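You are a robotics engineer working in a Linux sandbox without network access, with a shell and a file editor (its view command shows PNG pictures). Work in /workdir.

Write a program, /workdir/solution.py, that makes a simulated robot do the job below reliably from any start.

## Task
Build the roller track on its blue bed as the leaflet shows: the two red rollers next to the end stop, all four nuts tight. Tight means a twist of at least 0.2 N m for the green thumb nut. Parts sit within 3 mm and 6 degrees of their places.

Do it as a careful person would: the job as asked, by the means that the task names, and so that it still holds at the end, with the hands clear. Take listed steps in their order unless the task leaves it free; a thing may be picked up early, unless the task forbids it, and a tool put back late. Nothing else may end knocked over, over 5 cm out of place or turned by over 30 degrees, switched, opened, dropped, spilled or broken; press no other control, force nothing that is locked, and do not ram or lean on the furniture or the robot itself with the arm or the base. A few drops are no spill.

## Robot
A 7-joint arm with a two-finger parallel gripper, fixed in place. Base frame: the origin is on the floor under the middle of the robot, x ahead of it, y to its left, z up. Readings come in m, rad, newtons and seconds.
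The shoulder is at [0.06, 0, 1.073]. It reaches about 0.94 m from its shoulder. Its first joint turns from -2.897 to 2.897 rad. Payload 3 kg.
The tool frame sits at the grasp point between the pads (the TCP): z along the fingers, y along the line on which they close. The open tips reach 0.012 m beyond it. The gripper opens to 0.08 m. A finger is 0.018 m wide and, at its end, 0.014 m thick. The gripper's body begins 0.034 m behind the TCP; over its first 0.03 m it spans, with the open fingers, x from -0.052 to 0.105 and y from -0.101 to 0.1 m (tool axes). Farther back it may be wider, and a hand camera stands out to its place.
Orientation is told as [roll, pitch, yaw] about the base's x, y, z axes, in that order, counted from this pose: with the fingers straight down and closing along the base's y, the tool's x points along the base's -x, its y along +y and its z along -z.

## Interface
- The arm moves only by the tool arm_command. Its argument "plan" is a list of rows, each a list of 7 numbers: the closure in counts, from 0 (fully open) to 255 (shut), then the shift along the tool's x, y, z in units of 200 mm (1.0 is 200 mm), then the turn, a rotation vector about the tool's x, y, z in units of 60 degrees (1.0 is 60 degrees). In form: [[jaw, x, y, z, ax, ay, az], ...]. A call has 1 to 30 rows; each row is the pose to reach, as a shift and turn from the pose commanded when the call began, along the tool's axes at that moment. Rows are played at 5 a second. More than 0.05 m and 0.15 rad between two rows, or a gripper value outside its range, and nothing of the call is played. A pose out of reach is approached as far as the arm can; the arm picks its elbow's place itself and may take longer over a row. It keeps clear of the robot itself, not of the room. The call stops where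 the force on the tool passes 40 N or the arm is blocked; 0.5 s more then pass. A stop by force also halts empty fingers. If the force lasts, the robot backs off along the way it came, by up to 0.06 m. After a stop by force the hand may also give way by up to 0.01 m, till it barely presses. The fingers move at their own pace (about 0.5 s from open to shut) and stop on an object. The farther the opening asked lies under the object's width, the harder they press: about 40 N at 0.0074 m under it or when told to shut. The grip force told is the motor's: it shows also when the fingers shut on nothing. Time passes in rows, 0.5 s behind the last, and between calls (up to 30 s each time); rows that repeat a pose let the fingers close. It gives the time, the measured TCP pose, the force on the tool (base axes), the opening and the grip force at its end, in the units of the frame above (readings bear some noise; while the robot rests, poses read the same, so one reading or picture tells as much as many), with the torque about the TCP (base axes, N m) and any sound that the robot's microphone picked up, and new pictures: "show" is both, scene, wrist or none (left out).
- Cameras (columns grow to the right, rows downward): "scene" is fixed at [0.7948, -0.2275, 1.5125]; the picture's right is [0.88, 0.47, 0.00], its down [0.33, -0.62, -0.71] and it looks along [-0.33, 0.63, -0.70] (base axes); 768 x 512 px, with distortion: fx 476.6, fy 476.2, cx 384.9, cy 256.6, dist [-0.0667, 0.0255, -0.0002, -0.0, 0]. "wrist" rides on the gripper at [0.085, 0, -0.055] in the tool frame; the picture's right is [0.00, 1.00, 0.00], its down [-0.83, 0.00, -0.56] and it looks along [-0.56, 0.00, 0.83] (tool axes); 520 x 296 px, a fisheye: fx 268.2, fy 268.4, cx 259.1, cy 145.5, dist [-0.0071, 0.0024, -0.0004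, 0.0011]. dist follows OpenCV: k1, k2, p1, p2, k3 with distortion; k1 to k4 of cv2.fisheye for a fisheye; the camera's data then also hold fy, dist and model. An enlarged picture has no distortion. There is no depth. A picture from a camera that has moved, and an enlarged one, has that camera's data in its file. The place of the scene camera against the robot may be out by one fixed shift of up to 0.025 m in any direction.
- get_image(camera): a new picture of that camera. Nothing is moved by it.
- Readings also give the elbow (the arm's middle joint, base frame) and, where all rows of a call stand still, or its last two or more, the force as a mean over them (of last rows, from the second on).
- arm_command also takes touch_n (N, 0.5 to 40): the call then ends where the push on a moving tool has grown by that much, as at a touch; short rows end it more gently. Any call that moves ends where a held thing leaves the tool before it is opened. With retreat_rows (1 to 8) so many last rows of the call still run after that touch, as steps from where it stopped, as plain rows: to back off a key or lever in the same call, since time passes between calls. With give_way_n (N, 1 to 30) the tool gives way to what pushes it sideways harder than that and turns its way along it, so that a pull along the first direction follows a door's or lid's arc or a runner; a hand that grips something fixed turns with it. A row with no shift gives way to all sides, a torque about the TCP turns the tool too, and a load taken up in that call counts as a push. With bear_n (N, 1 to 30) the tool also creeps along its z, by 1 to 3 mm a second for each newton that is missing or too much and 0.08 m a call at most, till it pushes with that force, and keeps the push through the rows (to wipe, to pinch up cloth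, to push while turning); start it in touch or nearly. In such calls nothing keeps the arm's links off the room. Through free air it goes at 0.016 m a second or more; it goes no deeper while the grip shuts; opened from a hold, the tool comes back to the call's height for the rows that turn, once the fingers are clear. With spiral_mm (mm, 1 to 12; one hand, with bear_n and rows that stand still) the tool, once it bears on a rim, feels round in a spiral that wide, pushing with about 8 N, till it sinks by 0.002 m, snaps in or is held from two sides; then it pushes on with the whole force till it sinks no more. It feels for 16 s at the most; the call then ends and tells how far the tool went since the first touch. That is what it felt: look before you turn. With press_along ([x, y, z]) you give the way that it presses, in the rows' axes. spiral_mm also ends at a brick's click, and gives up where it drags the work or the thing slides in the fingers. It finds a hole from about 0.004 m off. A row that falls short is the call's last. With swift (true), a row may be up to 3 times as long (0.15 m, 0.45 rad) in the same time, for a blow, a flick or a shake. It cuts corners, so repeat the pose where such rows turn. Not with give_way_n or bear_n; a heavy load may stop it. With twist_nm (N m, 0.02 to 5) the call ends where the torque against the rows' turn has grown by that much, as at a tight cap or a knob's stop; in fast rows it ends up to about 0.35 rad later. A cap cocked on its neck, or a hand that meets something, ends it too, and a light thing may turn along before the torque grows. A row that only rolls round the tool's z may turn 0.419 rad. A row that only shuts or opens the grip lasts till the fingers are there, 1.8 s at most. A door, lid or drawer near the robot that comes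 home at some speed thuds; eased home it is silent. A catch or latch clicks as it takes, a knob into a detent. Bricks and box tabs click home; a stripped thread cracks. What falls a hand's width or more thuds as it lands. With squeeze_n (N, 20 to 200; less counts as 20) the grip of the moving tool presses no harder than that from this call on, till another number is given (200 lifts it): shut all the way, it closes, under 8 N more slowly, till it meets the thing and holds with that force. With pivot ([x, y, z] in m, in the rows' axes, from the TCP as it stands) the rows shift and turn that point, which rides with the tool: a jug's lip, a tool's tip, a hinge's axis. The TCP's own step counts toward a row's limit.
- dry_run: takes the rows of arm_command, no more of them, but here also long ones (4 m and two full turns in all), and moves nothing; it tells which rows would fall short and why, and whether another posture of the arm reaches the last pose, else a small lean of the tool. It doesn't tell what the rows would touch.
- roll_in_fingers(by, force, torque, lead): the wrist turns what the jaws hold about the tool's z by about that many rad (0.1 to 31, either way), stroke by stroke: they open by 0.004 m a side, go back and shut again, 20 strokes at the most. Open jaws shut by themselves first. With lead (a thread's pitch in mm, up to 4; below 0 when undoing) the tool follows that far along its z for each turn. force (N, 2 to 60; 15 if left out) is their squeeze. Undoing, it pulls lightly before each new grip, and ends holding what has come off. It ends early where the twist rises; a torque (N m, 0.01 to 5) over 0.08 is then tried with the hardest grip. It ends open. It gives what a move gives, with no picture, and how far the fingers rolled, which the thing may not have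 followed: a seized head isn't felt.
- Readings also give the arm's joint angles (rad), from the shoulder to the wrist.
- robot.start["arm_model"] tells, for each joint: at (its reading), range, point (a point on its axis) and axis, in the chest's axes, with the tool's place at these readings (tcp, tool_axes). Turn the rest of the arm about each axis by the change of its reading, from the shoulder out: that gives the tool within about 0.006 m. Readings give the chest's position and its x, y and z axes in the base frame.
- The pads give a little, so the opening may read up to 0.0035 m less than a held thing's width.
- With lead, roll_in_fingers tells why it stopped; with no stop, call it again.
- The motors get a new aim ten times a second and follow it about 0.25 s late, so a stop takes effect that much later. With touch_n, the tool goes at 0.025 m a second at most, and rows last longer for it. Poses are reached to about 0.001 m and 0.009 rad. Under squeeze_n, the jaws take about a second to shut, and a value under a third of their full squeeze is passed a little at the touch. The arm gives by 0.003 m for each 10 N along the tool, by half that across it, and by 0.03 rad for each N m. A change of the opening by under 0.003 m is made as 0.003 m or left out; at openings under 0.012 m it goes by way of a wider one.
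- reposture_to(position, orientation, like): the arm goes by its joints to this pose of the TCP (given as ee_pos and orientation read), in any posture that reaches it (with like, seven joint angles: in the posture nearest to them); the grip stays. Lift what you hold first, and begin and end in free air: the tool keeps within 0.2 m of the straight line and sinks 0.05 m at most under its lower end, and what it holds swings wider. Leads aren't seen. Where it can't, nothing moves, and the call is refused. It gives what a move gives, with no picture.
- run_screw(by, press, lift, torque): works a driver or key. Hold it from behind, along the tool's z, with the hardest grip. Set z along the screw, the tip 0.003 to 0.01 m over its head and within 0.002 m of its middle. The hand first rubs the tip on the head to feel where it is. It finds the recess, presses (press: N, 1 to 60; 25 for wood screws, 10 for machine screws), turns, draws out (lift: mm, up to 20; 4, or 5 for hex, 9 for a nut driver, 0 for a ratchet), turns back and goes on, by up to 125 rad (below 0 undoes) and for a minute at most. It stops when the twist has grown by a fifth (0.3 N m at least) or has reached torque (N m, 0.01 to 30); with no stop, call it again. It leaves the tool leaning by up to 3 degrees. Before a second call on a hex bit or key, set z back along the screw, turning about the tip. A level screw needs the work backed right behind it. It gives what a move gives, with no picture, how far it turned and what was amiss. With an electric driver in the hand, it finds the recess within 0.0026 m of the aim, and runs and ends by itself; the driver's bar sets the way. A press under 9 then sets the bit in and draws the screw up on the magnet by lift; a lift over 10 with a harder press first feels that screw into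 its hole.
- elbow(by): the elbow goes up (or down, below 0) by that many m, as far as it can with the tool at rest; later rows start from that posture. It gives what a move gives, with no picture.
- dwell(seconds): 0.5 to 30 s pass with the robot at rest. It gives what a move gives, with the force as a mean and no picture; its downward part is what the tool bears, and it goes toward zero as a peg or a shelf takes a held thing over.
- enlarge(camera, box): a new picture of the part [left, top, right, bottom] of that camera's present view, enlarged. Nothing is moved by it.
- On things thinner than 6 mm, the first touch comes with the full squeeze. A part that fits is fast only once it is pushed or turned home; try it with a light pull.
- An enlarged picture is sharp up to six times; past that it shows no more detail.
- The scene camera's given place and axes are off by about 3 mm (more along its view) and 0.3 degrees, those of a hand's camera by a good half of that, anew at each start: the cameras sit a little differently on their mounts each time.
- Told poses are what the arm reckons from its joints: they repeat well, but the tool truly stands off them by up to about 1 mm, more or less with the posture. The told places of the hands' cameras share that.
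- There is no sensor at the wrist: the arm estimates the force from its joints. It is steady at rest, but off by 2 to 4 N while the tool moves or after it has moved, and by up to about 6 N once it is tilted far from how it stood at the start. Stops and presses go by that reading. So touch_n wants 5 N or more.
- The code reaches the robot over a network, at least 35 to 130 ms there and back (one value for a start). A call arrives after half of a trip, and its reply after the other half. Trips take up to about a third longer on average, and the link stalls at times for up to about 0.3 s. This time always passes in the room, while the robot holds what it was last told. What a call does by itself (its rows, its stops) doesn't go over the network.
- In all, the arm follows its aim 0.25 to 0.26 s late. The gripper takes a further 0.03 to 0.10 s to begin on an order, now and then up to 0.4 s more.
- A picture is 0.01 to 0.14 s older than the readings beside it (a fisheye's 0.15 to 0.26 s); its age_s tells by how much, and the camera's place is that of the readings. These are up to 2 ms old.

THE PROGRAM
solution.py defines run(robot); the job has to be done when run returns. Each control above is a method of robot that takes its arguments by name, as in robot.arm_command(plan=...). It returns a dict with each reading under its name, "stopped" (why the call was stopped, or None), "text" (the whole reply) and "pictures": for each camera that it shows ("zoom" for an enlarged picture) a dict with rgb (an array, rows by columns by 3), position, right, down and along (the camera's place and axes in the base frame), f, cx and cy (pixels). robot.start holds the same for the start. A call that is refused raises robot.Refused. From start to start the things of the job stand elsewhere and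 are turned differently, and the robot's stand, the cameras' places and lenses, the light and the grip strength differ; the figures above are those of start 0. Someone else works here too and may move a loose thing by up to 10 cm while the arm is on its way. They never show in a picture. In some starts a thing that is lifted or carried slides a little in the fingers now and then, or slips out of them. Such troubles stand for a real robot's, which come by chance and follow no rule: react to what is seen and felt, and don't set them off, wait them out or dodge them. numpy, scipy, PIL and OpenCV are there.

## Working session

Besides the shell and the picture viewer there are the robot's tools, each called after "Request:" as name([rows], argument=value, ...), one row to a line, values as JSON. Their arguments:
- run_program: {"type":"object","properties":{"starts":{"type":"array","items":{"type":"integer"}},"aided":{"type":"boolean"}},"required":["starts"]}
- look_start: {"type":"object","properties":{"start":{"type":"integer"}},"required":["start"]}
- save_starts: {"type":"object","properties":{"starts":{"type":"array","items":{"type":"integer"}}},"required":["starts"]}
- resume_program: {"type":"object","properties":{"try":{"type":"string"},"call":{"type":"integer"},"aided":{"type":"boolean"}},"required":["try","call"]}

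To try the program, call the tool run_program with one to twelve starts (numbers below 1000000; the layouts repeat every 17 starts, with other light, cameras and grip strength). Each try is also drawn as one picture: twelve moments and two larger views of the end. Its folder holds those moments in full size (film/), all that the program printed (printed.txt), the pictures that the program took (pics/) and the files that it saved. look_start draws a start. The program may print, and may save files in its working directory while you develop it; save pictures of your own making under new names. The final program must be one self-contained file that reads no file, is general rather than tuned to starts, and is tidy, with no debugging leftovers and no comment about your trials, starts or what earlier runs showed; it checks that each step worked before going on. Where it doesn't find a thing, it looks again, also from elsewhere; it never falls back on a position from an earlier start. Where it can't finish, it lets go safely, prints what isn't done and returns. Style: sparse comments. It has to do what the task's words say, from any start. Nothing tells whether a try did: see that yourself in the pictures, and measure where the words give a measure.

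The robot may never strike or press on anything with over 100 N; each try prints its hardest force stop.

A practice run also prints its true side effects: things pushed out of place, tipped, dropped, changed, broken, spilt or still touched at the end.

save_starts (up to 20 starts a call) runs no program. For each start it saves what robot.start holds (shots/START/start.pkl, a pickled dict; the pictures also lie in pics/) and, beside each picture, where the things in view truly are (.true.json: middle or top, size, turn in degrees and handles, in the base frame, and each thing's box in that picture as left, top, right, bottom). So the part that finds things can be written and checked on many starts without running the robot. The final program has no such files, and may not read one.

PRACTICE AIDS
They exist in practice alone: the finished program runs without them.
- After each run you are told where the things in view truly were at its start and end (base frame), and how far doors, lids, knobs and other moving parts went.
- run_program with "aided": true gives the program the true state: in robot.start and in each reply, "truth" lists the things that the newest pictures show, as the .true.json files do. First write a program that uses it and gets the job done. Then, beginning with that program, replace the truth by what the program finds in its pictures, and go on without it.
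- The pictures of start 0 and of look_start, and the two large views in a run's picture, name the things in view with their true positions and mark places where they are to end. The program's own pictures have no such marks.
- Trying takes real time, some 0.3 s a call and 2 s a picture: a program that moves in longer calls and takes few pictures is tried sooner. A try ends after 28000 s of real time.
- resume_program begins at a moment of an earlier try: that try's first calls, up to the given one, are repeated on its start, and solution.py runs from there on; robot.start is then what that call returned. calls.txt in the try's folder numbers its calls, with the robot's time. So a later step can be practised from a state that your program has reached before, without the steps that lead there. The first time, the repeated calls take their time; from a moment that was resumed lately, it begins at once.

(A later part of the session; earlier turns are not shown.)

```bash
cd /workdir; cat src/10_head.py src/20_arm.py src/30_view.py src/65_room.py src/70_grasps.py
```

```text
"""Builds the roller track: rollers, keeper bars, spacers, guide rails, nuts, end stop."""
import collections
import contextlib
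import copy
import functools
import itertools
import math
from dataclasses import dataclass

import cv2
import numpy as np
from scipy.ndimage import gaussian_filter1d
from scipy.optimize import least_squares
from scipy.spatial import cKDTree
from scipy.spatial.transform import Rotation

MM = 0.001
X, Y, Z = np.eye(3)
DOWN = np.diag([-1.0, 1.0, -1.0])
SHOULDER = np.array([0.06, 0.0, 1.073])
NOMINAL_BENCH = 0.74


def turn(vector):
    return Rotation.from_rotvec(vector).as_matrix()


def rotvec(matrix):
    return Rotation.from_matrix(matrix).as_rotvec()


def heading(angle):
    return np.array([math.cos(angle), math.sin(angle), 0.0])


def angle_of(vector):
    return math.atan2(vector[1], vector[0])


def azimuth(point):
    return angle_of(point - SHOULDER)


def wrap(angle, period=2 * math.pi):
    return (angle + period / 2) % period - period / 2


def flat(vector):
    return math.hypot(vector[0], vector[1])


def unit(vectors):
    return vectors / np.maximum(np.linalg.norm(vectors, axis=-1, keepdims=True), 1e-12)


def lean_of(axes):
    return math.acos(np.clip(-axes[2, 2], -1, 1))


def both_ways(*amounts):
    return [0.0, *(sign * amount for amount in amounts for sign in (1, -1))]


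def tool_axes(yaw, roll=0.0, pitch=0.0):
    return turn(yaw * Z) @ DOWN @ turn(roll * X) @ turn(pitch * Y)


# ---------------------------------------------------------------- arm

class Trouble(Exception):
    """A step did not work out; the caller may look again and retry."""


YAW_RANGE = (-1.85, 3.4)
ROW_STEP, ROW_TURN, LANDING_STEP = 0.045, 0.14, 0.003


def split_axes(axes):
    """The tool's lean from the vertical, as a rotation vector, and its yaw."""
    hinge = np.cross(-Z, axes[:, 2])
    lean = unit(hinge) * math.atan2(np.linalg.norm(hinge), -axes[2, 2])
    return lean, angle_of(-(turn(-lean) @ axes)[:, 0])


def wrist_yaw(pos, axes):
    middle = sum(YAW_RANGE) / 2
    return middle + wrap(split_axes(axes)[1] - azimuth(pos) - middle)


def spare_reach(pos, axes):
    """How much farther the wrist could stretch at this pose of the tool."""
    along = axes[:, 2]
    outward = heading(azimuth(pos - 0.207 * along))
    wrist = pos - 0.207 * along - 0.088 * unit(outward - (outward @ along) * along)
    return 0.719 - np.linalg.norm(wrist - SHOULDER)


def reachable(pos, axes, margin=0.008):
    return (spare_reach(pos, axes) >= margin and flat(pos - SHOULDER) > 0.3
            and YAW_RANGE[0] <= wrist_yaw(pos, axes) <= YAW_RANGE[1])


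def straight(start, end, step=ROW_STEP, turn_step=ROW_TURN):
    shift, spin = end[0] - start[0], rotvec(start[1].T @ end[1])
    count = max(1, math.ceil(max(np.linalg.norm(shift) / step, np.linalg.norm(spin) / turn_step)))
    return [(start[0] + shift * k / count, start[1] @ turn(spin * k / count)) for k in range(1, count + 1)]


def swing(start, end, step=ROW_STEP):
    """Poses along an arc round the shoulder, with the wrist turning inside its range."""
    def polar(pos, axes):
        lean = turn(-azimuth(pos) * Z) @ split_axes(axes)[0]
        return np.array([flat(pos - SHOULDER), azimuth(pos), pos[2], wrist_yaw(pos, axes), lean[0], lean[1]])

    def pose(radius, bearing, height, yaw, *lean):
        pos = SHOULDER * [1, 1, 0] + radius * heading(bearing) + height * Z
        return pos, turn(bearing * Z) @ turn([*lean, 0.0]) @ tool_axes(yaw)

    first, last = polar(*start), polar(*end)
    change = last - first
    length = math.hypot(change[0], change[1] * max(first[0], last[0]), change[2])
    spin = math.hypot(change[1] + change[3], flat(change[4:]) + abs(change[1]) * max(flat(first[4:]), flat(last[4:])))
    count = max(1, math.ceil(max(length / step, spin / ROW_TURN)))
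    return [pose(*(first + change * k / count)) for k in range(1, count + 1)]


class Arm:
    """Moves in the base frame. Rows count from the commanded pose, so that is tracked."""

    def __init__(self, robot):
        self.robot = robot
        self.jaw = 0.0
        self.read(robot.start)
        self.aim = self.pos, self.axes

    def read(self, reply):
        self.reply = reply
        self.pos = np.array(reply["ee_pos"], float)
        self.axes = Rotation.from_euler("xyz", reply["orientation"]).as_matrix() @ DOWN
        self.opening, self.joints = float(reply["opening"]), list(reply["joint angles"])
        self.force, self.torque = np.array(reply["ft_force"], float), np.array(reply["ft_torque"], float)
        return reply

    def ask(self, name, **arguments):
        try:
            return getattr(self.robot, name)(**arguments)
        except self.robot.Refused as refusal:
            raise Trouble(f"{name} was refused: {refusal}") from refusal

    def play(self, poses, **options):
        """Runs through the poses; returns why the arm stopped, or None."""
        while poses:
            origin, axes = self.aim
            rows = []
            for pos, target in poses[:30]:
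                spin = rotvec(axes.T @ target)
                rows.append([self.jaw, *(axes.T @ (pos - origin) / 0.2), *(spin * 3 / math.pi)])
                if np.linalg.norm(spin) > 2.8:
                    break
            reply = self.read(self.ask("arm_command", plan=np.array(rows, float).tolist(), **options))
            stopped = reply["stopped"] or ("out of reach" if "out of reach" in reply["text"] else None)
            if stopped:
                self.aim = self.pos, self.axes
                if "left the tool" in stopped:
                    raise Trouble("the part slipped out of the fingers")
                return stopped
            self.aim, poses = poses[len(rows) - 1], poses[len(rows):]
        return None

    def free(self, poses, settle=3):
        """A move through free air. At rest there, the readings correct the tracked aim."""
        poses = [pose for start, end in zip([self.aim, *poses], poses) for pose in straight(start, end, 0.049, 0.148)]
        stopped = self.play(poses + poses[-1:] * settle)
        if stopped:
            raise Trouble(f"the arm was stopped: {stopped}")
        if settle:
            shift, spin = self.pos - self.aim[0], rotvec(self.axes @ self.aim[1].T)
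            if np.linalg.norm(shift) > 1.1 * MM or np.linalg.norm(spin) > 0.01:
                self.aim = self.pos, self.axes

    def move(self, pos, axes=None, settle=3, step=ROW_STEP, turn_step=ROW_TURN):
        end = np.asarray(pos, float), self.aim[1] if axes is None else axes
        self.free(straight(self.aim, end, step, turn_step), settle)

    def centre_elbow(self):
        """Turns the upper arm back into the upright plane through the tool, which stays where it is."""
        like = [azimuth(self.pos), 0.0, 0.0, 2.1, 0.0, 1.05, self.joints[6]]
        self.read(self.ask("reposture_to", position=self.reply["ee_pos"], orientation=self.reply["orientation"], like=like))
        self.aim = self.pos, self.axes

    def trim(self, pos, axes, tries=3):
        """Repeats a short move until the tool reads as squarely over the pose as its steps allow."""
        for _ in range(tries):
            if flat(pos - self.pos) < 0.65 * MM and np.abs(rotvec(axes @ self.axes.T)).max() < 0.0055:
                return
            self.aim = self.pos, self.axes
            self.move(pos, axes)

    def feel(self, pos, axes=None, force=6.0, step=5 * MM):
        """Moves slowly to the pose unless something bars the way; returns whether it did.

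        The force reading wavers, so the move is taken up again for as long as it makes headway.
        """
        end, left = (np.asarray(pos, float), self.aim[1] if axes is None else axes), math.inf
        while self.play(straight(self.aim, end, step, 0.03) + [end] * 2, touch_n=force):
            before, left = left, np.linalg.norm(end[0] - self.pos)
            if left < 3 * MM or left > before - 2 * MM:
                return True
        return False

    def screw(self, angle, step=0.4, feed=0.0, **options):
        """Turns clockwise round the upright, sinking by feed for each radian; returns whether it was stopped."""
        pos, axes = self.aim
        down, step = (axes[:, 2], step) if lean_of(axes) < 0.03 else (-Z, min(step, ROW_TURN))
        angles = np.linspace(0, angle, 1 + math.ceil(abs(angle) / step))[1:]
        return bool(self.play([(pos + feed * part * down, turn(part * down) @ axes) for part in angles], **options))

    def press_and_search(self):
        """Bears down gently and feels round for the way in."""
        self.play([self.aim] * 3, bear_n=8.0, spiral_mm=3.0, press_along=(-self.aim[1][2]).tolist())
        self.aim = self.pos, self.axes

    def set_opening(self, opening, **options):
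        self.jaw = float(np.clip(255 * (1 - opening / 0.08), 0, 255))
        self.play([self.aim] * 3, **options)
        return self.opening

# ---------------------------------------------------------------- pictures

def sample(image, pixels):
    """Bilinear values of the image at pixel places of any shape."""
    places = pixels.reshape(-1, 2).astype(np.float32)
    count = len(places)
    places = np.pad(places, ((0, -count % 1024 if count else 1024), (0, 0))).reshape(-1, 1024, 2)
    values = cv2.remap(image, places, None, cv2.INTER_LINEAR, borderMode=cv2.BORDER_REPLICATE)
    return values.reshape(-1, *image.shape[2:])[:count].reshape(pixels.shape[:-1] + image.shape[2:])


class View:
    """A picture with its camera. Mount corrects the camera's told pose; blinds block its sight."""

    def __init__(self, picture):
        self.rgb = picture["rgb"]
        self.size = np.array(self.rgb.shape[1::-1])
        self.focal = np.array([picture["f"], picture.get("fy", picture["f"])])
        self.centre = np.array([picture["cx"], picture["cy"]]) - 0.5
        self.model, self.dist = picture.get("model"), picture.get("dist")
        left, _, right = np.linalg.svd(np.c_[picture["right"], picture["down"], picture["along"]])
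        self.told = np.array(picture["position"], float), left @ right
        self.blinds = []
        self.remount(np.zeros(6))

    def remount(self, mount):
        self.eye = self.told[0] + self.told[1] @ mount[:3]
        self.axes = self.told[1] @ turn(mount[3:])

    def project(self, points):
        local = (points - self.eye) @ self.axes
        across, depth = local[..., :2], local[..., 2:]
        radius = np.maximum(np.linalg.norm(across, axis=-1, keepdims=True), 1e-9)
        if self.model == "fisheye":
            angle = np.arctan2(radius, depth)
            scale = angle * np.polyval([*self.dist[::-1], 1.0], angle ** 2) / radius
        else:
            scale = 1 / np.maximum(depth, 1e-6)
            if self.dist is not None:
                scale = scale * np.polyval([self.dist[1], self.dist[0], 1.0], np.minimum((radius * scale) ** 2, 2.0))
        return across * scale * self.focal + self.centre

    def frames(self, points, border=3):
        pixels = self.project(points)
        return ((pixels >= border) & (pixels <= self.size - 1 - border)).all(axis=-1)

    def pixel_size(self, points):
        return np.linalg.norm(points - self.eye, axis=-1) / self.focal[0]

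    def tones(self, blur):
        """Log brightness, red against green and blue against green."""
        red, green, blue = np.moveaxis(np.log(cv2.GaussianBlur(self.rgb.astype(np.float32), (0, 0), blur) + 4), 2, 0)
        return np.dstack([(red + green + blue) / 3, red - green, blue - green])


# ---------------------------------------------------------------- room for the hand

PALM_CORNERS = MM * np.array([(x, side * y, z) for side in (-1, 1) for x, y, z in (
    (21, 94, -34), (-21, 94, -34), (24, 102, -42), (-24, 102, -42), (-52, 35, -44), (110, 14, -49), (110, 14, -83))])


def hand_gap(points, pos, axes, opening):
    """The least distance from the points to the fingers, palm, clamp, camera or wrist."""
    x, y, z = ((points - pos) @ axes / MM).T
    side = np.abs(y) - opening / 2 / MM
    pieces = [
        (np.abs(x) - 9.5, -side, side - np.interp(z, (-23, -5), (26.5, 14.5)), z - 12, -34 - z),
        (np.abs(x) - np.interp(z, (-64, -34), (32, 21)), np.abs(y) - np.interp(z, (-42, -34), (102, 94)), z + 34, -112 - z),
        (np.abs(x + 41) - 11, np.abs(y) - 35, np.abs(z + 63.5) - 19.5),
        (np.abs(x - 70) - 40, np.abs(y) - 14, np.abs(z + 66) - 17),
        (np.hypot(x, y) - np.interp(z, (-170, -160), (60, 90)), z + 112, -300 - z)]
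    return min(functools.reduce(np.maximum, piece).min(initial=100) for piece in pieces) * MM


def part_gap(points, part):
    return (np.abs(part.local(points)) - part.kind.extent).max(axis=1).min(initial=0.1)


def lowest_tip(pos, axes, opening):
    return pos[2] + axes[2, 2] * 12 * MM - abs(axes[2, 0]) * 9 * MM - abs(axes[2, 1]) * (opening / 2 + 14.5 * MM)


def lowest_palm(pos, axes):
    return pos[2] + (PALM_CORNERS @ axes[2]).min()


def underside(part):
    return part.pos[2] + (part.kind.cloud @ part.axes[2]).min()


def tightness(gap):
    return 4 * max(0.0, 1 - gap / (12 * MM)) ** 2


class Room:
    """The surfaces of some things near a place, and the bench under them."""

    def __init__(self, parts, height, near=None, radius=0.3):
        points = np.vstack([np.empty((0, 3)), *(part.world(part.kind.cloud) for part in parts)])
        self.points = points if near is None else points[np.linalg.norm((points - near)[:, :2], axis=1) < radius]
        self.height = height

    def floor_under(self, part):
        local = np.abs(part.local(self.points))
        under = (local[:, :2] < 12 * MM).all(axis=1) & (self.points[:, 2] < underside(part) + MM)
        return self.points[under, 2].max(initial=self.height)

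    def rested(self, part):
        """The level part, raised and tilted along its length as it would come to lie on these surfaces."""
        points, (along, across, _) = part.world(part.kind.cloud), part.frame()[0].T
        reach = np.abs(points - part.pos).max(axis=0) + (0.003, 0.003, 0.08)
        near = self.points[(np.abs(self.points - part.pos) < reach).all(axis=1)]
        pairs = cKDTree(points[:, :2]).sparse_distance_matrix(cKDTree(near[:, :2]), 2 * MM, output_type="ndarray")
        needs = self.height - points[:, 2]
        np.maximum.at(needs, pairs["i"], near[pairs["j"], 2] - points[pairs["i"], 2])
        slopes = np.array(both_ways(*np.arange(0.01, 0.5, 0.01)))
        lifts = (needs - slopes[:, None] * ((points - part.pos) @ along)).max(axis=1)
        return part.moved(np.r_[lifts.min() * Z, -math.atan(slopes[lifts.argmin()]) * across])

    def gap(self, pos, axes, opening, held=None):
        lowest = min(lowest_tip(pos, axes, opening), lowest_palm(pos, axes))
        part = held and held.placed(pos, axes)
        points = self.points[self.points[:, 2] > min(lowest, underside(part) if part else lowest) - 0.02]
        gaps = [hand_gap(points, pos, axes, opening), lowest_palm(pos, axes) - self.height - 3 * MM]
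        return min(gaps + [part_gap(points, part)] if part else gaps)


# ---------------------------------------------------------------- choosing how to hold things

LEAST_GAP = 1.0 * MM
MOST_LEAN = math.radians(48)
NUT_OPENING = 36 * MM


def facing_axes(part):
    """The upright tool along the part, with the wrist well inside its range."""
    middle = azimuth(part.pos) + sum(YAW_RANGE) / 2
    return tool_axes(middle + wrap(part.yaw - middle, math.pi))


def jaw_width(part, across=Y):
    return 2 * part.kind.half[np.abs(across @ part.axes).argmax()]


def holds(part, floor):
    """Poses of the tool that grip the part above the floor, each with its cost."""
    kind, (frame, half) = part.kind, part.frame()
    rolls = both_ways(8, 15, 20, 24, 27, 30, 38, 45) if kind in ROLLERS else [0.0]
    slides = both_ways(*{STEEL: (10, 20, 35), RED: (10, 20, 35), RAIL: (25, 50), KEEPER: (23, 46), STOP: (20, 40)}.get(kind, (4,)))
    yaws = np.arange(24) * math.pi / 12 if part.round else np.arange(4) * math.pi / 2
    curved = kind in ROLLERS or (kind in RINGS and not part.round)
    body, upward = kind.solids[0], frame[:, 2] @ part.axes
    crown = body.centre @ upward + body.half @ np.abs(upward)
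    most_back = kind.depth + (0.2 * crown if curved else min(crown, 10 * MM) - 2.5 * MM)
    for yaw, roll, pitch in itertools.product(yaws, rolls, both_ways(10, 20, 30, 45)):
        axes = frame @ tool_axes(yaw, math.radians(roll), math.radians(pitch))
        width, along, up = jaw_width(part, axes[:, 1]), frame @ heading(yaw), unit(Z - axes[2, 1] * axes[:, 1])
        if lean_of(axes) > MOST_LEAN or width > 0.065:
            continue
        for slide, back in itertools.product(slides, (0, 3, 6, 9)):
            if abs(slide) * MM < jaw_width(part, along) / 2 - 2 * MM and not (slide and part.round):
                middle = part.pos + slide * MM * along + max(0.0, half[2] - 10 * MM) * (kind is STOP) * frame[:, 2]
                pos = middle + (kind.depth - (12 + back) * MM) * axes[:, 2]
                sunk = max(0.0, floor + 1.5 * MM - lowest_tip(pos, axes, width + kind.slack)) / up[2]
                cost = (roll / 25) ** 2 + (pitch / 18) ** 2 + abs(pitch) / 10 * (kind in BARS) + sunk / (10 * MM)
                cost += abs(slide) / (8 if kind is KEEPER else 20) + back / (2 if kind is KEEPER else 0.75)
                cost += curved * max(0.0, back + (sunk - kind.depth) / MM)
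                if back * MM + sunk <= most_back + 9 * MM * abs(math.sin(math.radians(pitch))) * (kind not in ROLLERS + RINGS):
                    yield cost, pos + sunk * up, axes


def finger_tips(pos, axes, opening):
    return pos + np.array([(0, side * (opening / 2 + 7 * MM), 12 * MM) for side in (-1, 1)]) @ axes.T


def squared(held):
    """The held part, in the tool's frame, as the pads line it up."""
    across = held.axes[:, np.abs(held.axes[1]).argmax()]
    hinge = np.cross(across * np.sign(across[1]), Y)
    return Part(held.kind, held.pos * [1, 0, 1], turn(unit(hinge) * math.asin(np.linalg.norm(hinge))) @ held.axes)


def as_held(part, pos, axes):
    """The part in the tool's frame, once it is gripped at this pose. A ring's y is then along the tool's."""
    spin = (angle_of(axes[:, 1] @ part.axes) - math.pi / 2) * part.round
    return squared(Part(part.kind, part.pos, part.axes @ turn(spin * Z)).seen_from(pos, axes))


def tool_pose(held, target, spin=0.0):
    """Where the tool must be for the held part to lie at the target, spun about the upright."""
    axes = turn(spin * Z) @ target.axes @ held.axes.T
    return target.pos - axes @ held.pos, axes


def release_rise(held, target, pos, axes):
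    """A keeper is let go above its seat, as the finger tips would meet the rollers."""
    return max(0.0, target.pos[2] - lowest_tip(pos, axes, jaw_width(held))) if held.kind is KEEPER else 0.0


def best_placing(held, target, room, near_yaw):
    """The cost and the spin about the upright at which the held part is best set at the target."""
    best, (pos, axes) = (math.inf, None), tool_pose(held, target)
    rise = release_rise(held, target, pos, axes) * Z
    lowest = min(lowest_tip(pos + rise, axes, jaw_width(held)), lowest_palm(pos + rise, axes))
    if lean_of(axes) > MOST_LEAN or lowest < room.height:
        return best
    any_way = target.upright and (held.kind in RINGS or (held.kind is STOP and underside(target) < room.height + 4 * MM))
    for spin in np.arange(0, 24, 1 if any_way else 12 if target.upright else 24) * math.pi / 12:
        pos, axes = tool_pose(held, target, spin)
        cost = 0.1 * abs(wrist_yaw(pos, axes) - near_yaw) + 0.5 * tightness(spare_reach(pos, axes) / 2)
        if cost < best[0] and reachable(pos + rise, axes, 4 * MM) and reachable(pos + rise + 0.07 * Z, axes, 2 * MM):
            gap = room.gap(pos + rise, axes, jaw_width(held) + 2 * MM)
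            if gap > 0 and cost + tightness(gap) < best[0]:
                best = cost + tightness(gap), spin
    return best


def best_hold(part, room, near_yaw, use=lambda pos, axes: 0.0):
    """The pose in which the part is best taken, or None; use adds what a hold costs later on."""
    best, own = (math.inf, None), part.world(part.kind.cloud)
    options = [(cost + 0.1 * abs(wrist_yaw(pos, axes) - near_yaw), pos, axes)
               for cost, pos, axes in holds(part, room.floor_under(part))
               if reachable(pos, axes, 5 * MM) and spare_reach(pos - 0.03 * axes[:, 2], axes) > 5 * MM]
    for cost, pos, axes in sorted(options, key=lambda option: option[0]):
        if cost >= best[0]:
            break
        gap = math.inf
        for offset in (0 * Z, -0.02 * axes[:, 2], 0.02 * Z - 0.03 * axes[:, 2], 0.015 * Z, 0.04 * Z):
            if gap > LEAST_GAP and cost + tightness(gap) < best[0]:
                gap = min(gap, room.gap(pos + offset, axes, jaw_width(part, axes[:, 1]) + part.kind.slack))
        cost += tightness(gap) + 0.5 * tightness(spare_reach(pos, axes) / 2)
        if gap > LEAST_GAP and cost < best[0] and hand_gap(own, pos, axes, 0.2) > 3 * MM:
            best = min(best, (cost + use(pos, axes), (pos, axes)), key=lambda option: option[0])
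    return best[1]


def best_stroke(target, room):
    """Where a nut on its stud is turned from, and how far; the tool leans where it must."""
    best, yaws = (0.0, None, None), np.linspace(YAW_RANGE[0] + 0.1, YAW_RANGE[1] - 0.1, 51)
    for pitch in np.radians(both_ways(12, 22, 32)):
        pos = target.pos + (underside(target) + 3 * MM - lowest_tip(target.pos, tool_axes(0, 0, pitch), 0)) * Z
        turns = [tool_axes(azimuth(pos) + yaw, 0, pitch) for yaw in yaws]
        clear = [reachable(pos, axes, 5 * MM) and room.gap(pos, axes, NUT_OPENING) > 2.5 * MM for axes in turns]
        for free, run in itertools.groupby(range(len(yaws)), key=clear.__getitem__):
            run = list(run)
            if free and yaws[run[-1]] - yaws[run[0]] > best[0] + 0.25:
                best = yaws[run[-1]] - yaws[run[0]], pos, turns[run[-1]]
        if best[0] > 1.4:
            break
    return best


def tipping_pose(held, bed, room, rollers):
    """Where a bar that is held on edge rests aslant on the bed's walls or on the rollers, to fall flat when let go."""
    best = 0.0, None
    yaws, top = ((0.0, math.pi), ROLLER_TOP + 1) if rollers else ((-math.pi / 2, math.pi / 2), WALL_TOP)
    for across, yaw, roll in itertools.product(both_ways(12, 24, 36), yaws, (-0.84, 0.84)):
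        axes = bed.axes @ tool_axes(yaw, roll)
        part = held.placed(np.zeros(3), axes)
        pos = bed.at(0, across, top) - part.pos + (part.pos[2] - underside(part)) * Z
        if reachable(pos, axes) and reachable(pos + 0.1 * Z, axes):
            opening = jaw_width(held) + (8 if rollers else 14) * MM
            gap = min(room.gap(pos, axes, opening), room.gap(pos + 0.01 * Z, axes, opening, held))
            best = max(best, (gap, (pos, axes, opening)), key=lambda option: option[0])
    return best[1]


def righted(place):
    """The fallen part at this place after a quarter turn toward upright, or so nearly one that it settles so."""
    frame, half = place.frame()
    for share, sign in itertools.product((0.0, 0.25, 0.5), (1, -1)):
        part = place.moved(np.r_[0, 0, 0, sign * (math.pi / 2 - share * math.atan2(half[2], half[0])) * frame[:, 1]])
        if part.kind is not NUT or part.axes[2, 2] > place.axes[2, 2]:
            yield Part(part.kind, part.pos + (underside(place) - underside(part)) * Z, part.axes)
```

```bash
cd /workdir; cat src/75_bench.py
```

```text
# ---------------------------------------------------------------- what is where

def first_step(kind):
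    return next(index for index, seat in enumerate(SEATS) if seat.kind is kind)


def postures(kind):
    """The ways in which a thing can lie, as turns from the usual one."""
    hinges = [] if kind in ROLLERS else [X] if kind in BARS else [Y] if kind in RINGS else [X, Y]
    return [np.eye(3), *(turn(math.pi / 2 * hinge) for hinge in hinges + [2 * X] * (kind is NUT))]


def posture_of(part):
    return max(postures(part.kind), key=lambda posture: abs(posture[2] @ part.axes[2] + 0.01))


def floors(kind):
    """How far above the bench things of this kind are kept, the usual height first."""
    return [RACK_AXIS - kind.half[2], 0.0] if kind in ROLLERS else [STICK_HEIGHT, 0.0] if kind in BARS else [0.0]


def lying(kind, axes, point, floor):
    return Part(kind, np.array([*point[:2], floor + np.abs(axes[2]) @ kind.half]), axes)


def leeway(part):
    """By how much a first guess of a part that lies level may be off."""
    if part.kind in ROLLERS:
        return freedoms((6, 5, 0.6), (0, 0, 2), part.level)
    if part.kind in BARS:
        return freedoms((8, 6, 2), (0, 1.2, 1.5), part.level)
    return freedoms((7, 7, 0.6), (0, 0, 0 if part.round else 14 if part.kind in RINGS else 6), part.level)


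def wide_leeway(part):
    length = part.frame()[1][0]
    pitch, yaw = (min(math.degrees(math.atan2(swing, length)), 30) for swing in (0.035, 0.02))
    return freedoms((12, 12, 16), (0 if part.kind in ROLLERS else 25, pitch, 0 if part.round else yaw), part.level)


def identify(part, views, room, others, thorough):
    """The way of lying that the views bear out best, with its support. The usual one is preferred."""
    kind = part.kind
    spins = np.arange({SPACER: 4, NUT: 8}.get(kind, 1)) * math.pi / 4
    turns = [turn(spin * Z) @ part.level @ posture for rank, posture in enumerate(postures(kind))
             for spin in (spins if rank == 1 else [0.0])]
    level = [lying(kind, axes, part.pos, room.height + floor) for axes in turns for floor in floors(kind)]
    fits = [fit(guess, views, leeway(guess), others) for guess in level[:None if thorough or kind in BARS else len(floors(kind))]]
    if thorough and best_of(fits)[1] < kind.sure:
        for guess in (part, *(room.rested(lying(kind, axes, part.pos, room.height)) for axes in turns[::1 + (kind in RINGS)])):
            fits.append(wide_fit(guess, views, wide_leeway(guess), others))
    return best_of((found, support - 0.05 * bool(rank)) for rank, (found, support) in enumerate(fits)
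                   if not rank or underside(found) > room.height - 3 * MM)


class Bench:
    """The bed with what is built on it, the fixtures and the loose parts."""

    def __init__(self):
        self.height = NOMINAL_BENCH
        self.bed, self.leaflet, self.chart = None, None, None
        self.stands, self.loose, self.built = [], [], []
        self.doubts, self.failed_tips, self.dropped = [], [], None

    def on_bed(self, seats):
        return [seat.placed(self.bed.pos, self.bed.axes) for seat in seats]

    def things(self, *without):
        things = [self.bed, self.leaflet, *self.stands, *self.loose, *self.on_bed(self.built)]
        return [thing for thing in things if thing and thing not in without]

    def solid_things(self, *without):
        return self.things(*self.stands, *without)

    def room(self, near, *without):
        return Room(self.things(*without), self.height, near)

    def open_seats(self):
        """The leaflet's remaining steps. The far bar goes first, as the near one would be in the hand's way."""
        def order(seat):
            return first_step(seat.kind), -flat(self.bed.world(seat.pos) - SHOULDER) * (seat.kind in BARS)
        return sorted((seat for seat in SEATS if seat not in self.built), key=order)

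    def find_bed(self, chart):
        guesses = [self.bed] if self.bed else []
        for guess, _ in chart.candidates(BED, 0.0, np.eye(3), 2):
            guesses += [guess, Part(BED, guess.at(16, 0, 0), guess.axes @ turn(math.pi * Z))]
        bed, support = best_of(fit(guess, chart.views, freedoms((12, 8, 2), (0, 0, 3), guess.axes),
                                   [seat.placed(guess.pos, guess.axes) for seat in self.built]) for guess in guesses)
        if support > 0.55:
            self.bed = bed
        return support > 0.55

    def find_leaflet(self, chart):
        offsets = chart.places - self.bed.pos
        behind = (np.linalg.norm(offsets, axis=2) < 0.4) & (offsets @ heading(azimuth(self.bed.pos)) > 0.05)
        guesses = chart.candidates(LEAFLET, 0.0, turn(math.radians(60) * X), 3, behind)
        self.leaflet, _ = best_of(fit(guess, chart.views, freedoms((50, 12, 0), (0, 0, 3), guess.level), [self.bed])
                                  for guess, score in guesses if score > 0.5)

    def in_sight(self, places):
        """Which places on the bench do not lie behind the leaflet."""
        local = self.leaflet.local(places) if self.leaflet else np.zeros_like(places)
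        return (np.abs(local[..., 0]) > LEAFLET.half[0]) | (local[..., 1] < 0.01)

    def lacking(self, kind):
        return sum(seat.kind is kind for seat in self.open_seats()) - sum(part.kind is kind for part in self.loose)

    def prospects(self, chart, kind, thorough):
        """The places where the chart suggests a thing of this kind, with their scores, the likeliest first."""
        ways = itertools.product(postures(kind), (0.0, 0.02, 0.04)) if thorough else [(np.eye(3), floors(kind)[0])]
        found = []
        if self.dropped and self.dropped.kind is kind:
            fallen = lying(kind, self.dropped.level, self.dropped.pos, self.height)
            found.append((self.room(fallen.pos).rested(fallen), 0.45))
        for posture, floor in ways:
            level = floor + np.abs(posture[2]) @ kind.half
            found += chart.candidates(kind, level, posture, self.lacking(kind) + 5, self.in_sight(chart.places), thorough)
        return sorted(((guess, score - self.unlikeliness(guess)) for guess, score in found), key=lambda entry: -entry[1])

    def unlikeliness(self, guess):
        doubts = sum(other.kind is guess.kind and flat(other.pos - guess.pos) < 0.015 for other in self.doubts)
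        return 0.2 * doubts + (min(flat(guess.pos - self.dropped.pos), 0.3) if self.dropped else 0.0)

    def find_loose(self, chart, kind, thorough):
        """Adds the likeliest things of this kind, up to as many as are still to be fitted."""
        found, tried = [], []
        for guess, score in self.prospects(chart, kind, thorough):
            if len(tried) < self.lacking(kind) + 3 + 2 * thorough and all(flat(guess.pos - pos) > 0.012 for pos in tried):
                part, support = identify(guess, chart.nearest_views(guess.pos), self.room(guess.pos), self.solid_things(), thorough)
                tried.append(guess.pos)
                found.append((score + self.unlikeliness(guess) - self.unlikeliness(part) + support, part))
        for merit, part in sorted(found, key=lambda entry: -entry[0]):
            alike = [other for other in self.things() if other.kind is kind]
            if merit > 0.9 - 0.3 * thorough and self.lacking(kind) and all(np.linalg.norm(other.pos - part.pos) > 0.012 for other in alike):
                self.loose.append(part)
                chart.explain([part])

    def still_there(self, chart, part):
        free = freedoms((2, 2, 0.5), axes=part.level)
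        return fit(part, chart.nearest_views(part.pos), free, self.solid_things(part))[1] > part.kind.sure - 0.15

    def take_stock(self, chart, kinds=(RED, RAIL, NUT, STOP, KEEPER, STEEL, SPACER)):
        """Keeps the loose parts that have not moved, and finds the others."""
        passes = (True,) if self.loose or self.built else (False, True)
        self.chart, self.loose = chart, [part for part in self.loose if self.still_there(chart, part)]
        if not self.leaflet:
            chart.explain([self.bed])
            self.find_leaflet(chart)
        chart.explain(self.solid_things())
        chart.on_bench |= (np.abs(self.bed.local(chart.places)[..., :2]) < (0.22, 0.11)).all(axis=2)
        for thorough in passes:
            for kind in filter(self.lacking, kinds):
                self.find_loose(chart, kind, thorough)
            for part in self.loose:
                self.note_stand(part)

    def lies_plainly(self, part):
        """Whether the part lies as such parts are kept."""
        lift = part.pos[2] - part.kind.half[2] - self.height
        return part.axes[2, 2] > 0.9995 and any(abs(lift - floor) < 3 * MM for floor in floors(part.kind))

    def stand_of(self, part):
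        """The piece of the rack, or of the sticks, that a part at this height must be lying on."""
        lift = underside(part) - self.height
        if part.kind in ROLLERS and abs(lift + part.kind.half[2] - RACK_AXIS) < 3 * MM:
            return Part(CRADLE, np.array([*part.pos[:2], self.height + RACK_AXIS]), part.level)
        if part.kind in BARS and abs(lift - STICK_HEIGHT) < 3 * MM:
            return Part(STICKS, np.array([*part.pos[:2], self.height + STICK_HEIGHT]), part.level)
        return None

    def note_stand(self, part):
        if stand := self.stand_of(part):
            self.stands = [other for other in self.stands if flat(other.pos - stand.pos) > 0.02] + [stand]

    def note_astray(self, part):
        others = [other for other in self.loose if other.kind is not part.kind or flat(other.pos - part.pos) > 0.03]
        self.loose = others + [part]

    def note_built(self, seat):
        [part] = self.on_bed([seat])
        self.loose = [other for other in self.loose if other.kind is not part.kind or flat(other.pos - part.pos) > 0.012]
        self.built.append(seat)
        self.failed_tips, self.dropped = [], None

    def supply(self, kind):
        """The loose parts of a kind: first those that lie on other things or beside their stand, then the nearest."""
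        def order(part):
            return bool(self.stand_of(part)), underside(part) < self.height + 4 * MM, flat(part.pos - SHOULDER)
        return sorted((part for part in self.loose if part.kind is kind), key=order)

    def hold_for(self, part, target, near_yaw, *without):
        """The best way to take the part so that it can then be set at the target."""
        there = self.room(target.pos, part, *without)

        def later_cost(pos, axes):
            tips = finger_tips(pos, axes, jaw_width(part, axes[:, 1]) + part.kind.slack)
            repeats = sum(flat(tip - failed) < 12 * MM and tip[2] < failed[2] + 2.5 * MM
                          for tip in tips for failed in self.failed_tips)
            return 2 * repeats + best_placing(as_held(part, pos, axes), target, there, wrist_yaw(pos, axes))[0]

        return best_hold(part, self.room(part.pos, part, *without), near_yaw, later_cost)

    def stays_free(self, part):
        """Whether the part can be taken from where it lies once the track has grown up to its step."""
        track = [self.bed, *self.on_bed(SEATS[:first_step(part.kind)])]
        fixed = track + self.stands + ([self.leaflet] if self.leaflet else [])
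        clear = part_gap(Room(track, self.height).points, part) > 0
        return clear and best_hold(part, Room(fixed, self.height, part.pos), 1.0) is not None

    def places_aside(self, part):
        """Where the part could lie for a while: in the rack, or on bare bench away from other things."""
        kind, chart, posture = part.kind, self.chart, posture_of(part)
        if kind in ROLLERS:
            cradles = [stand for stand in self.stands if stand.kind is CRADLE
                       and all(flat(other.pos - stand.pos) > 0.04 for other in self.loose)]
            yield from (Part(kind, cradle.pos, cradle.axes) for cradle in sorted(cradles, key=lambda c: flat(c.pos - SHOULDER)))
        clearance = chart.clearance(Room(self.things(part), self.height).points)
        spots = chart.places[::5, ::5].reshape(-1, 3)
        strain = np.abs(np.linalg.norm((spots - SHOULDER)[:, :2], axis=1) - 0.54)
        spots, strain = spots[strain < 0.19], strain[strain < 0.19]
        length, width, _ = np.abs(posture) @ kind.extent
        yaws, lengthy = np.arange(0, math.pi, 0.1), kind in ROLLERS + BARS
        if not lengthy:
            yaws, width = [part.yaw], length
        along = np.linspace(-1, 1, 15)[:, None, None] * (length - width)
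        spare = np.array([sample(clearance, chart.cells(spots + along * heading(yaw))).min(axis=0) for yaw in yaws]) - width
        merit = np.minimum(spare, 0.06) - 0.05 * np.linalg.norm(spots - part.pos, axis=1) - strain ** 2
        merit[spare < 12 * MM] = -math.inf
        for _ in range(8):
            turned, spot = np.unravel_index(merit.argmax(), merit.shape)
            if np.isfinite(merit[turned, spot]):
                # Across the arm's reach, a fallen part can be taken aslant from either end.
                yaw = yaws[turned] if lengthy or part.upright else azimuth(spots[spot]) + math.pi / 2
                yield lying(kind, turn(yaw * Z) @ posture, spots[spot], self.height)
            merit[:, np.linalg.norm(spots - spots[spot], axis=1) < 0.05] = -math.inf

    def way_out(self, part):
        """A pose of the shut fingers on the part, and the shift by which they can drag it to where it can be taken."""
        room, top = self.room(part.pos, part), np.array([*part.pos[:2], 2 * part.pos[2] - underside(part)])
        walls = room.points[room.points[:, 2] > underside(part) + 2 * MM]
        least, yaw = min(0.0, part_gap(walls, part)) - 0.5 * MM, (self.bed if part.kind in RINGS else part).yaw
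        spins = (2, 6) if part.kind in ROLLERS else (2, 6, 0, 4, 1, 3, 5, 7, *np.arange(0.5, 8))
        turns = [tool_axes(yaw + quarter * math.pi / 2, 0, pitch) for pitch in both_ways(0.4, 0.6) for quarter in (1, 3, 0, 2)]
        for distance, spin in itertools.product((0.02, 0.045, 0.07), spins):
            way = heading(yaw + spin * math.pi / 4)
            shifts = np.linspace(0, 1, 8)[:, None] * distance * way
            moved = [Part(part.kind, part.pos + shift, part.axes) for shift in shifts]
            if all(part_gap(walls, step) > least for step in moved) and best_hold(moved[-1], room, 1.0):
                for axes in turns:
                    tip = np.array([-9 * np.sign(round(axes[2, 0], 3)), 0, 12]) * MM
                    pos = top - axes @ tip - 5 * MM * way * (part.kind in ROLLERS)
                    if all(reachable(pos + shift, axes) and room.gap(pos + shift, axes, 0.0) > 0 for shift in shifts):
                        return pos, axes, min(distance, 0.025) * way
        return None
```

```bash
cd /workdir; cat src/80_hand.py
```

```text
# ---------------------------------------------------------------- moving, looking, taking and setting down

CARRY_HEIGHT, CARRY_STEP = 0.1, 0.01
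SURVEY = [(0.37, 42), (0.37, 12), (0.37, -18), (0.37, -48), (0.65, -55), (0.65, -30), (0.65, -5), (0.65, 20), (0.65, 45)]
SURVEY_SHIFTS = [(0, 0.0), (0, -0.02), (-12, 0.04), (12, -0.05), (-5, 0.08)]
DETOURS = [(0.0, 0.0), (0.0, 0.06), (0.06, 0.06), (0.06, 0.14), (0.15, 0.14)]
STANCES = [(yaw, back, 0, 0, 0) for yaw in (-1.6, 0.0, 1.6, 3.1) for back in (0.1, 0.2)] + [
    (1.6, 0.13, 0.35, 0, 0), (1.6, 0.13, -0.35, 0, 0), (0, 0.13, 0, 0.35, 0), (0, 0.13, 0, -0.35, 0),
    (0, 0.12, 0, 0, 0.08), (0, 0.12, 0, 0, -0.08)]


def spots_on(part):
    """Where to look closely at a part: points with the radius round them."""
    frame = part.frame()[0]
    length, width, height = np.abs(frame.T @ part.axes) @ part.kind.extent
    if part.kind in RINGS:
        return [(part.pos, width + 0.018)]
    return [(part.pos + frame @ (side * (length - 0.015), 0, max(height - 0.014, 0)), width + 0.024) for side in (-1, 1)]


def fits_jaws(width, opening):
    return -4 * MM < opening - width < 1.5 * MM


def swings(stops, step=ROW_STEP):
    return [pose for start, end in zip(stops, stops[1:]) for pose in swing(start, end, step)]


class Worker:
    def __init__(self, robot):
        self.arm = Arm(robot)
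        self.eye = Eye(self.arm)
        self.bench = Bench()
        self.held, self.source = None, None
        self.surveys = 0

    @property
    def yaw(self):
        return wrist_yaw(*self.arm.aim)

    def lacking_height(self, pos, axes):
        lows = [lowest_tip(pos, axes, self.arm.opening), lowest_palm(pos, axes)]
        if self.held:
            lows.append(underside(self.held.placed(pos, axes)))
        return max(0.0, self.bench.height + CARRY_HEIGHT - min(lows))

    def tall_room(self):
        return Room([self.bench.leaflet] if self.bench.leaflet else [], self.bench.height)

    def rise(self):
        lack = self.lacking_height(*self.arm.aim)
        if lack > 2 * MM and self.arm.feel(self.arm.aim[0] + lack * Z, force=15.0):
            raise Trouble("the hand was stopped on its way up")

    def high_place(self, bearing, radius):
        return SHOULDER * [1, 1, 0] + radius * heading(bearing) + (self.bench.height + 0.3) * Z

    def untwist(self):
        """The elbow creeps round as the arm works; it is brought back before the shoulder reaches its end."""
        arm = self.arm
        if abs(arm.joints[0]) > 2.75 or (abs(arm.joints[2]) > 1.4 and not self.held):
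            clear = self.high_place(azimuth(arm.pos), 0.53)
            arm.play(straight(arm.aim, (clear, arm.aim[1])) + [(clear, arm.aim[1])] * 3)
            if arm.pos[2] > self.bench.height + 0.2:
                arm.centre_elbow()

    def over_rollers(self, pos):
        """Whether a small part that is held here could fall between the rollers or the pins."""
        if not (self.held and self.held.kind in RINGS):
            return False
        x, y, _ = self.bench.bed.local(pos) / MM
        return (abs(x) < 134 and abs(y) < 85) or (-160 < x < 200 and abs(y) < 55)

    def routes(self, start, end):
        """The stops of the ways to the end, the best first. Small parts are carried round the bed."""
        if not any(self.over_rollers(pos) for pos, _ in swing(start, end, 0.01)):
            return [[start, end]]
        height = min(start[0][2], end[0][2])
        corners = [np.array([*self.bench.bed.at(x, y, 0)[:2], height]) for x in (-180, 225) for y in (-110, 90)]
        vias = [(corner, turn((azimuth(corner) - azimuth(end[0])) * Z) @ end[1]) for corner in corners]
        ways = [[start, *stops, end] for count in range(3) for stops in itertools.permutations(vias, count)]
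        return sorted(ways, key=lambda stops: sum(1 + 20 * self.over_rollers(pos) for pos, _ in swings(stops, 0.015)))

    def go(self, pos, axes):
        """To the pose, or to the height over it at which nothing on the bench is in the way."""
        self.rise()
        self.untwist()
        start, end = self.arm.aim, (pos + self.lacking_height(pos, axes) * Z, axes)
        room, load, step = self.tall_room(), (self.arm.opening, self.held), CARRY_STEP if self.held else ROW_STEP
        least = min(15 * MM, *(room.gap(*pose, *load) - 2 * MM for pose in (start, end)))
        for stops, (up, inward) in itertools.product(self.routes(start, end), DETOURS):
            up += max(self.lacking_height(*pose) for pose in swings(stops))
            stops = [(at + up * Z - inward * heading(azimuth(at)), turned) for at, turned in stops]
            poses = straight(start, stops[0], step) + swings(stops, step) + straight(stops[-1], end, step)
            if all(spare_reach(*pose) > min(0.0, spare_reach(*start)) - MM and room.gap(*pose, *load) > least for pose in poses):
                return self.arm.free(poses)
        raise Trouble("there is no clear way for the hand")

    def vantage(self, spots, axes, others, slanted):
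        """A pose, if possible with these axes, from which the camera sees all the spots."""
        centres = np.array([point for point, _ in spots])
        points = np.vstack([point + min(radius * 0.6, 0.02) * np.array([X, -X, Y, -Y]) for point, radius in spots])
        room, middle = self.tall_room(), centres.mean(axis=0)
        inward = np.cross(heading(azimuth(middle)), Z)
        for hiding, spin, lean, back, side, ahead in itertools.product(
                (others, ()), both_ways(0.8, 1.6, 2.4), (0.0, 0.35), (0.1, 0.14, 0.18, 0.23), both_ways(0.04, 0.08, 0.13),
                (0.04, 0.0, 0.08, -0.04) if slanted else (-0.04, 0.0, 0.04, 0.08)):
            turned = turn(lean * inward) @ turn(spin * Z) @ axes
            pos = middle + turned @ (ahead, side, -back)
            pos = pos + self.lacking_height(pos, turned) * Z
            view = self.eye.forecast(pos, turned)
            load = [self.held.placed(pos, turned)] if self.held else []
            if (reachable(pos, turned, 3 * MM) and not self.over_rollers(pos) and view.frames(points, 8).all()
                    and not hidden(view, points, load, 2 * MM).any()
                    and not hidden(view, centres + 12 * MM * unit(view.eye - centres), hiding, -MM).any()
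                    and room.gap(pos, turned, self.arm.opening, self.held) > 15 * MM):
                return pos, turned
        raise Trouble("there is no place to look from")

    def observe(self, spots, axes, others=(), wide=False, slanted=False):
        if not self.held and self.arm.opening < 0.07:
            self.rise()
            self.arm.set_opening(0.08)
        self.go(*self.vantage(spots, axes, others, slanted))
        return [self.eye.picture(spot) for spot in spots + [None] * wide]

    def observe_across(self, spots, others=()):
        """Views from a quarter turn farther round."""
        quarter = math.copysign(math.pi / 2, sum(YAW_RANGE) / 2 - self.yaw)
        return self.observe(spots, tool_axes(split_axes(self.arm.axes)[1] + quarter), others, wide=True, slanted=True)

    def survey_views(self, bearing):
        """Pictures of the bench round this bearing, each time from other places."""
        self.rise()
        self.arm.set_opening(0.08)
        views, (swerve, outward) = [], SURVEY_SHIFTS[self.surveys % len(SURVEY_SHIFTS)]
        self.surveys += 1
        for radius, angle in SURVEY:
            toward = bearing + math.radians(angle + swerve)
            pos = self.high_place(toward, radius + outward)
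            if self.tall_room().gap(pos, tool_axes(toward), 0.08) > 0.01:
                self.go(pos, tool_axes(toward))
                views.append(self.eye.picture())
        return views

    def chart(self, views, bearing):
        return Chart(views, SHOULDER * [1, 1, 0] + 0.5 * heading(bearing) + self.bench.height * Z, 0.62)

    def calibrate(self, ring):
        """Sights one ring from many sides, which gives the camera's mount and the bench's height."""
        sightings, top = [], ring.at(0, 0, ring.kind.half[2] / MM)
        for yaw, back, roll, pitch, side in STANCES:
            axes = tool_axes(azimuth(top) + yaw, roll, pitch)
            pos = top + axes @ (0.0, side, -back)
            if reachable(pos, axes) and self.tall_room().gap(pos, axes, 0.08) > 0.02:
                self.go(pos, axes)
                view = self.eye.picture((ring.pos, 0.028))
                seen, support = fit(ring, [view], freedoms((7, 7, 0)), self.bench.solid_things(ring))
                if support > 0.65:
                    sightings.append((view, view.project(seen.pos + top - ring.pos)))
        if len(sightings) < 9:
            return False
        mount, point, misses = self.eye.calibrate(sightings, top)
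        if np.median(misses) > 0.35 * MM:
            return False
        self.eye.mount, self.bench.height = mount, point[2] - 2 * ring.kind.half[2]
        return True

    def closer_look(self, part, axes):
        """The part as close pictures show it, from two sides if it lies oddly, or None if it is not there."""
        bench, kind, spots = self.bench, part.kind, spots_on(part)
        room, others = bench.room(part.pos, part), bench.solid_things(part)
        views = self.observe(spots, axes, others, wide=kind in BARS, slanted=kind is NUT)
        found, support = identify(part, views, room, others, thorough=False)
        if support < kind.sure - 0.05 or not (bench.lies_plainly(part) and bench.lies_plainly(found)):
            with contextlib.suppress(Trouble):
                views += self.observe_across(spots, others)
            found, support = identify(part, views, room, others, thorough=True)
        if kind is NUT and found.round and boss_is_up(found, views[0], bench.chart.wood) == found.upright:
            found, _ = fit(found.moved(np.r_[0, 0, 0, math.pi * found.axes[:, 0]]), views, leeway(found), others)
        return found if support >= 0.5 and self.has_its_colour(found, views) else None

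    def has_its_colour(self, part, views):
        """Bare metal mirrors its surroundings, so it only has to differ from the bed's blue."""
        points, metal = part.world(part.kind.cloud), part.kind.colour == "grey"
        shares = [colour_share(view, self.bench.chart.wood, "blue" if metal else part.kind.colour, points[framed])
                  for view in views if (framed := view.frames(points)).sum() > 20]
        return any((share > 0.3) != metal for share in shares)

    def examine(self, part, axes):
        """Corrects what is known of a loose part."""
        bench, found = self.bench, None
        try:
            found = self.closer_look(part, axes)
        finally:
            if not found:
                bench.loose.remove(part)
                bench.doubts.append(part)
        if not found:
            raise Trouble(f"the {part.kind.name} is not where it was seen")
        part.pos, part.axes = found.pos, found.axes
        bench.note_stand(part)

    def grip(self, part, pos, axes):
        """Takes the part with the tool at this pose and lifts it."""
        arm, kind, width = self.arm, part.kind, jaw_width(part, axes[:, 1])
        arm.set_opening(width + kind.slack)
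        above = pos - (kind.depth + min(part.frame()[1][2], 14 * MM) + 6 * MM) * axes[:, 2]
        self.go(above, axes)
        if not arm.feel(above):
            arm.trim(above, axes)
            arm.feel(pos)
        if (np.linalg.norm(arm.pos - pos) > 2.5 * MM or np.linalg.norm(rotvec(axes @ arm.axes.T)) > 0.05
                or not fits_jaws(width, arm.set_opening(0.0, squeeze_n=200.0))):
            self.bench.failed_tips += list(finger_tips(pos, axes, width + kind.slack))
            arm.set_opening(width + kind.slack)
            raise Trouble(f"the fingers could not take the {kind.name}")
        self.held, self.source = as_held(part, arm.pos, arm.axes), part
        self.bench.loose.remove(part)
        self.rise()

    def drag(self, part):
        """Slides a part that is hemmed in to where the fingers get round it; returns whether there was a way."""
        arm, way = self.arm, self.bench.way_out(part)
        if way:
            pos, axes, shift = way
            arm.set_opening(0.0)
            self.go(pos, axes)
            arm.feel(pos - 3 * MM * Z)
            arm.play(straight(arm.aim, (arm.aim[0] + shift, axes), 0.004), bear_n=6.0, press_along=(-axes[2]).tolist())
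            arm.aim, part.pos = (arm.pos, arm.axes), part.pos + shift * (0.5 if part.kind in ROLLERS else 1)
            self.rise()
        return way is not None

    def inspect_grip(self):
        """Sees how the held part sits in the fingers, as it may have slid down."""
        arm, kind = self.arm, self.held.kind
        if not fits_jaws(jaw_width(self.held), arm.opening):
            raise Trouble(f"the {kind.name} is not held squarely")
        part, across = squared(self.held).placed(arm.pos, arm.axes), arm.axes[:, 1]
        ahead = unit(np.cross(across, Z))
        free = freedoms((0 if kind in BARS else 0.5, 0.7, 4), (0, 1.5, 0.25), np.c_[ahead, across, np.cross(ahead, across)])
        part, support = fit(part, [self.eye.picture((part.pos, 0.025) if kind in RINGS else None)], free)
        if support < 0.45:
            raise Trouble(f"the {kind.name} has shifted in the fingers")
        self.held = part.seen_from(arm.pos, arm.axes)

    def shortfall(self, target):
        return self.held.placed(self.arm.pos, self.arm.axes).pos[2] - target.pos[2]

    def lower(self, target, spin, entry, allowed):
        """Brings the held part down on the target from entry above it; returns whether it is within allowed of it."""
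        arm = self.arm
        pos, axes = tool_pose(self.held, target, spin)
        self.go(pos, axes)
        self.inspect_grip()
        pos, axes = tool_pose(self.held, target, spin)
        rise = release_rise(self.held, target, pos, axes)
        above, end = pos + (entry + 9 * MM) * Z, pos + (rise or -2.5 * MM) * Z
        if arm.feel(above, axes):
            return False
        arm.trim(above, axes)
        for searching in (True, True, False):
            arm.feel(np.array([*arm.aim[0][:2], end[2]]), step=LANDING_STEP)
            if self.shortfall(target) > rise + allowed:
                self.inspect_grip()
            if self.shortfall(target) <= rise + allowed:
                return True
            if not (searching and entry):
                return False
            arm.press_and_search()

    def let_go(self, spare=6 * MM):
        opening, self.held = jaw_width(self.held) + (4 * MM if self.held.kind in ROLLERS else spare), None
        self.arm.set_opening(opening)

    def set_down(self, pos, axes):
        """Lowers the held part until it touches, at about this pose of the tool, and lets go."""
        self.go(pos, axes)
        if not self.arm.feel(pos + 0.015 * Z, axes):
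            self.arm.trim(pos + 0.015 * Z, axes)
            self.arm.feel(pos - 3 * MM * Z, step=LANDING_STEP)
        if self.arm.pos[2] > pos[2] + 0.012:
            raise Trouble(f"the {self.held.kind.name} could not be set down")
        part = self.held.placed(self.arm.pos, self.arm.axes)
        self.bench.loose.append(part)
        self.let_go()
        self.rise()
        return part
```

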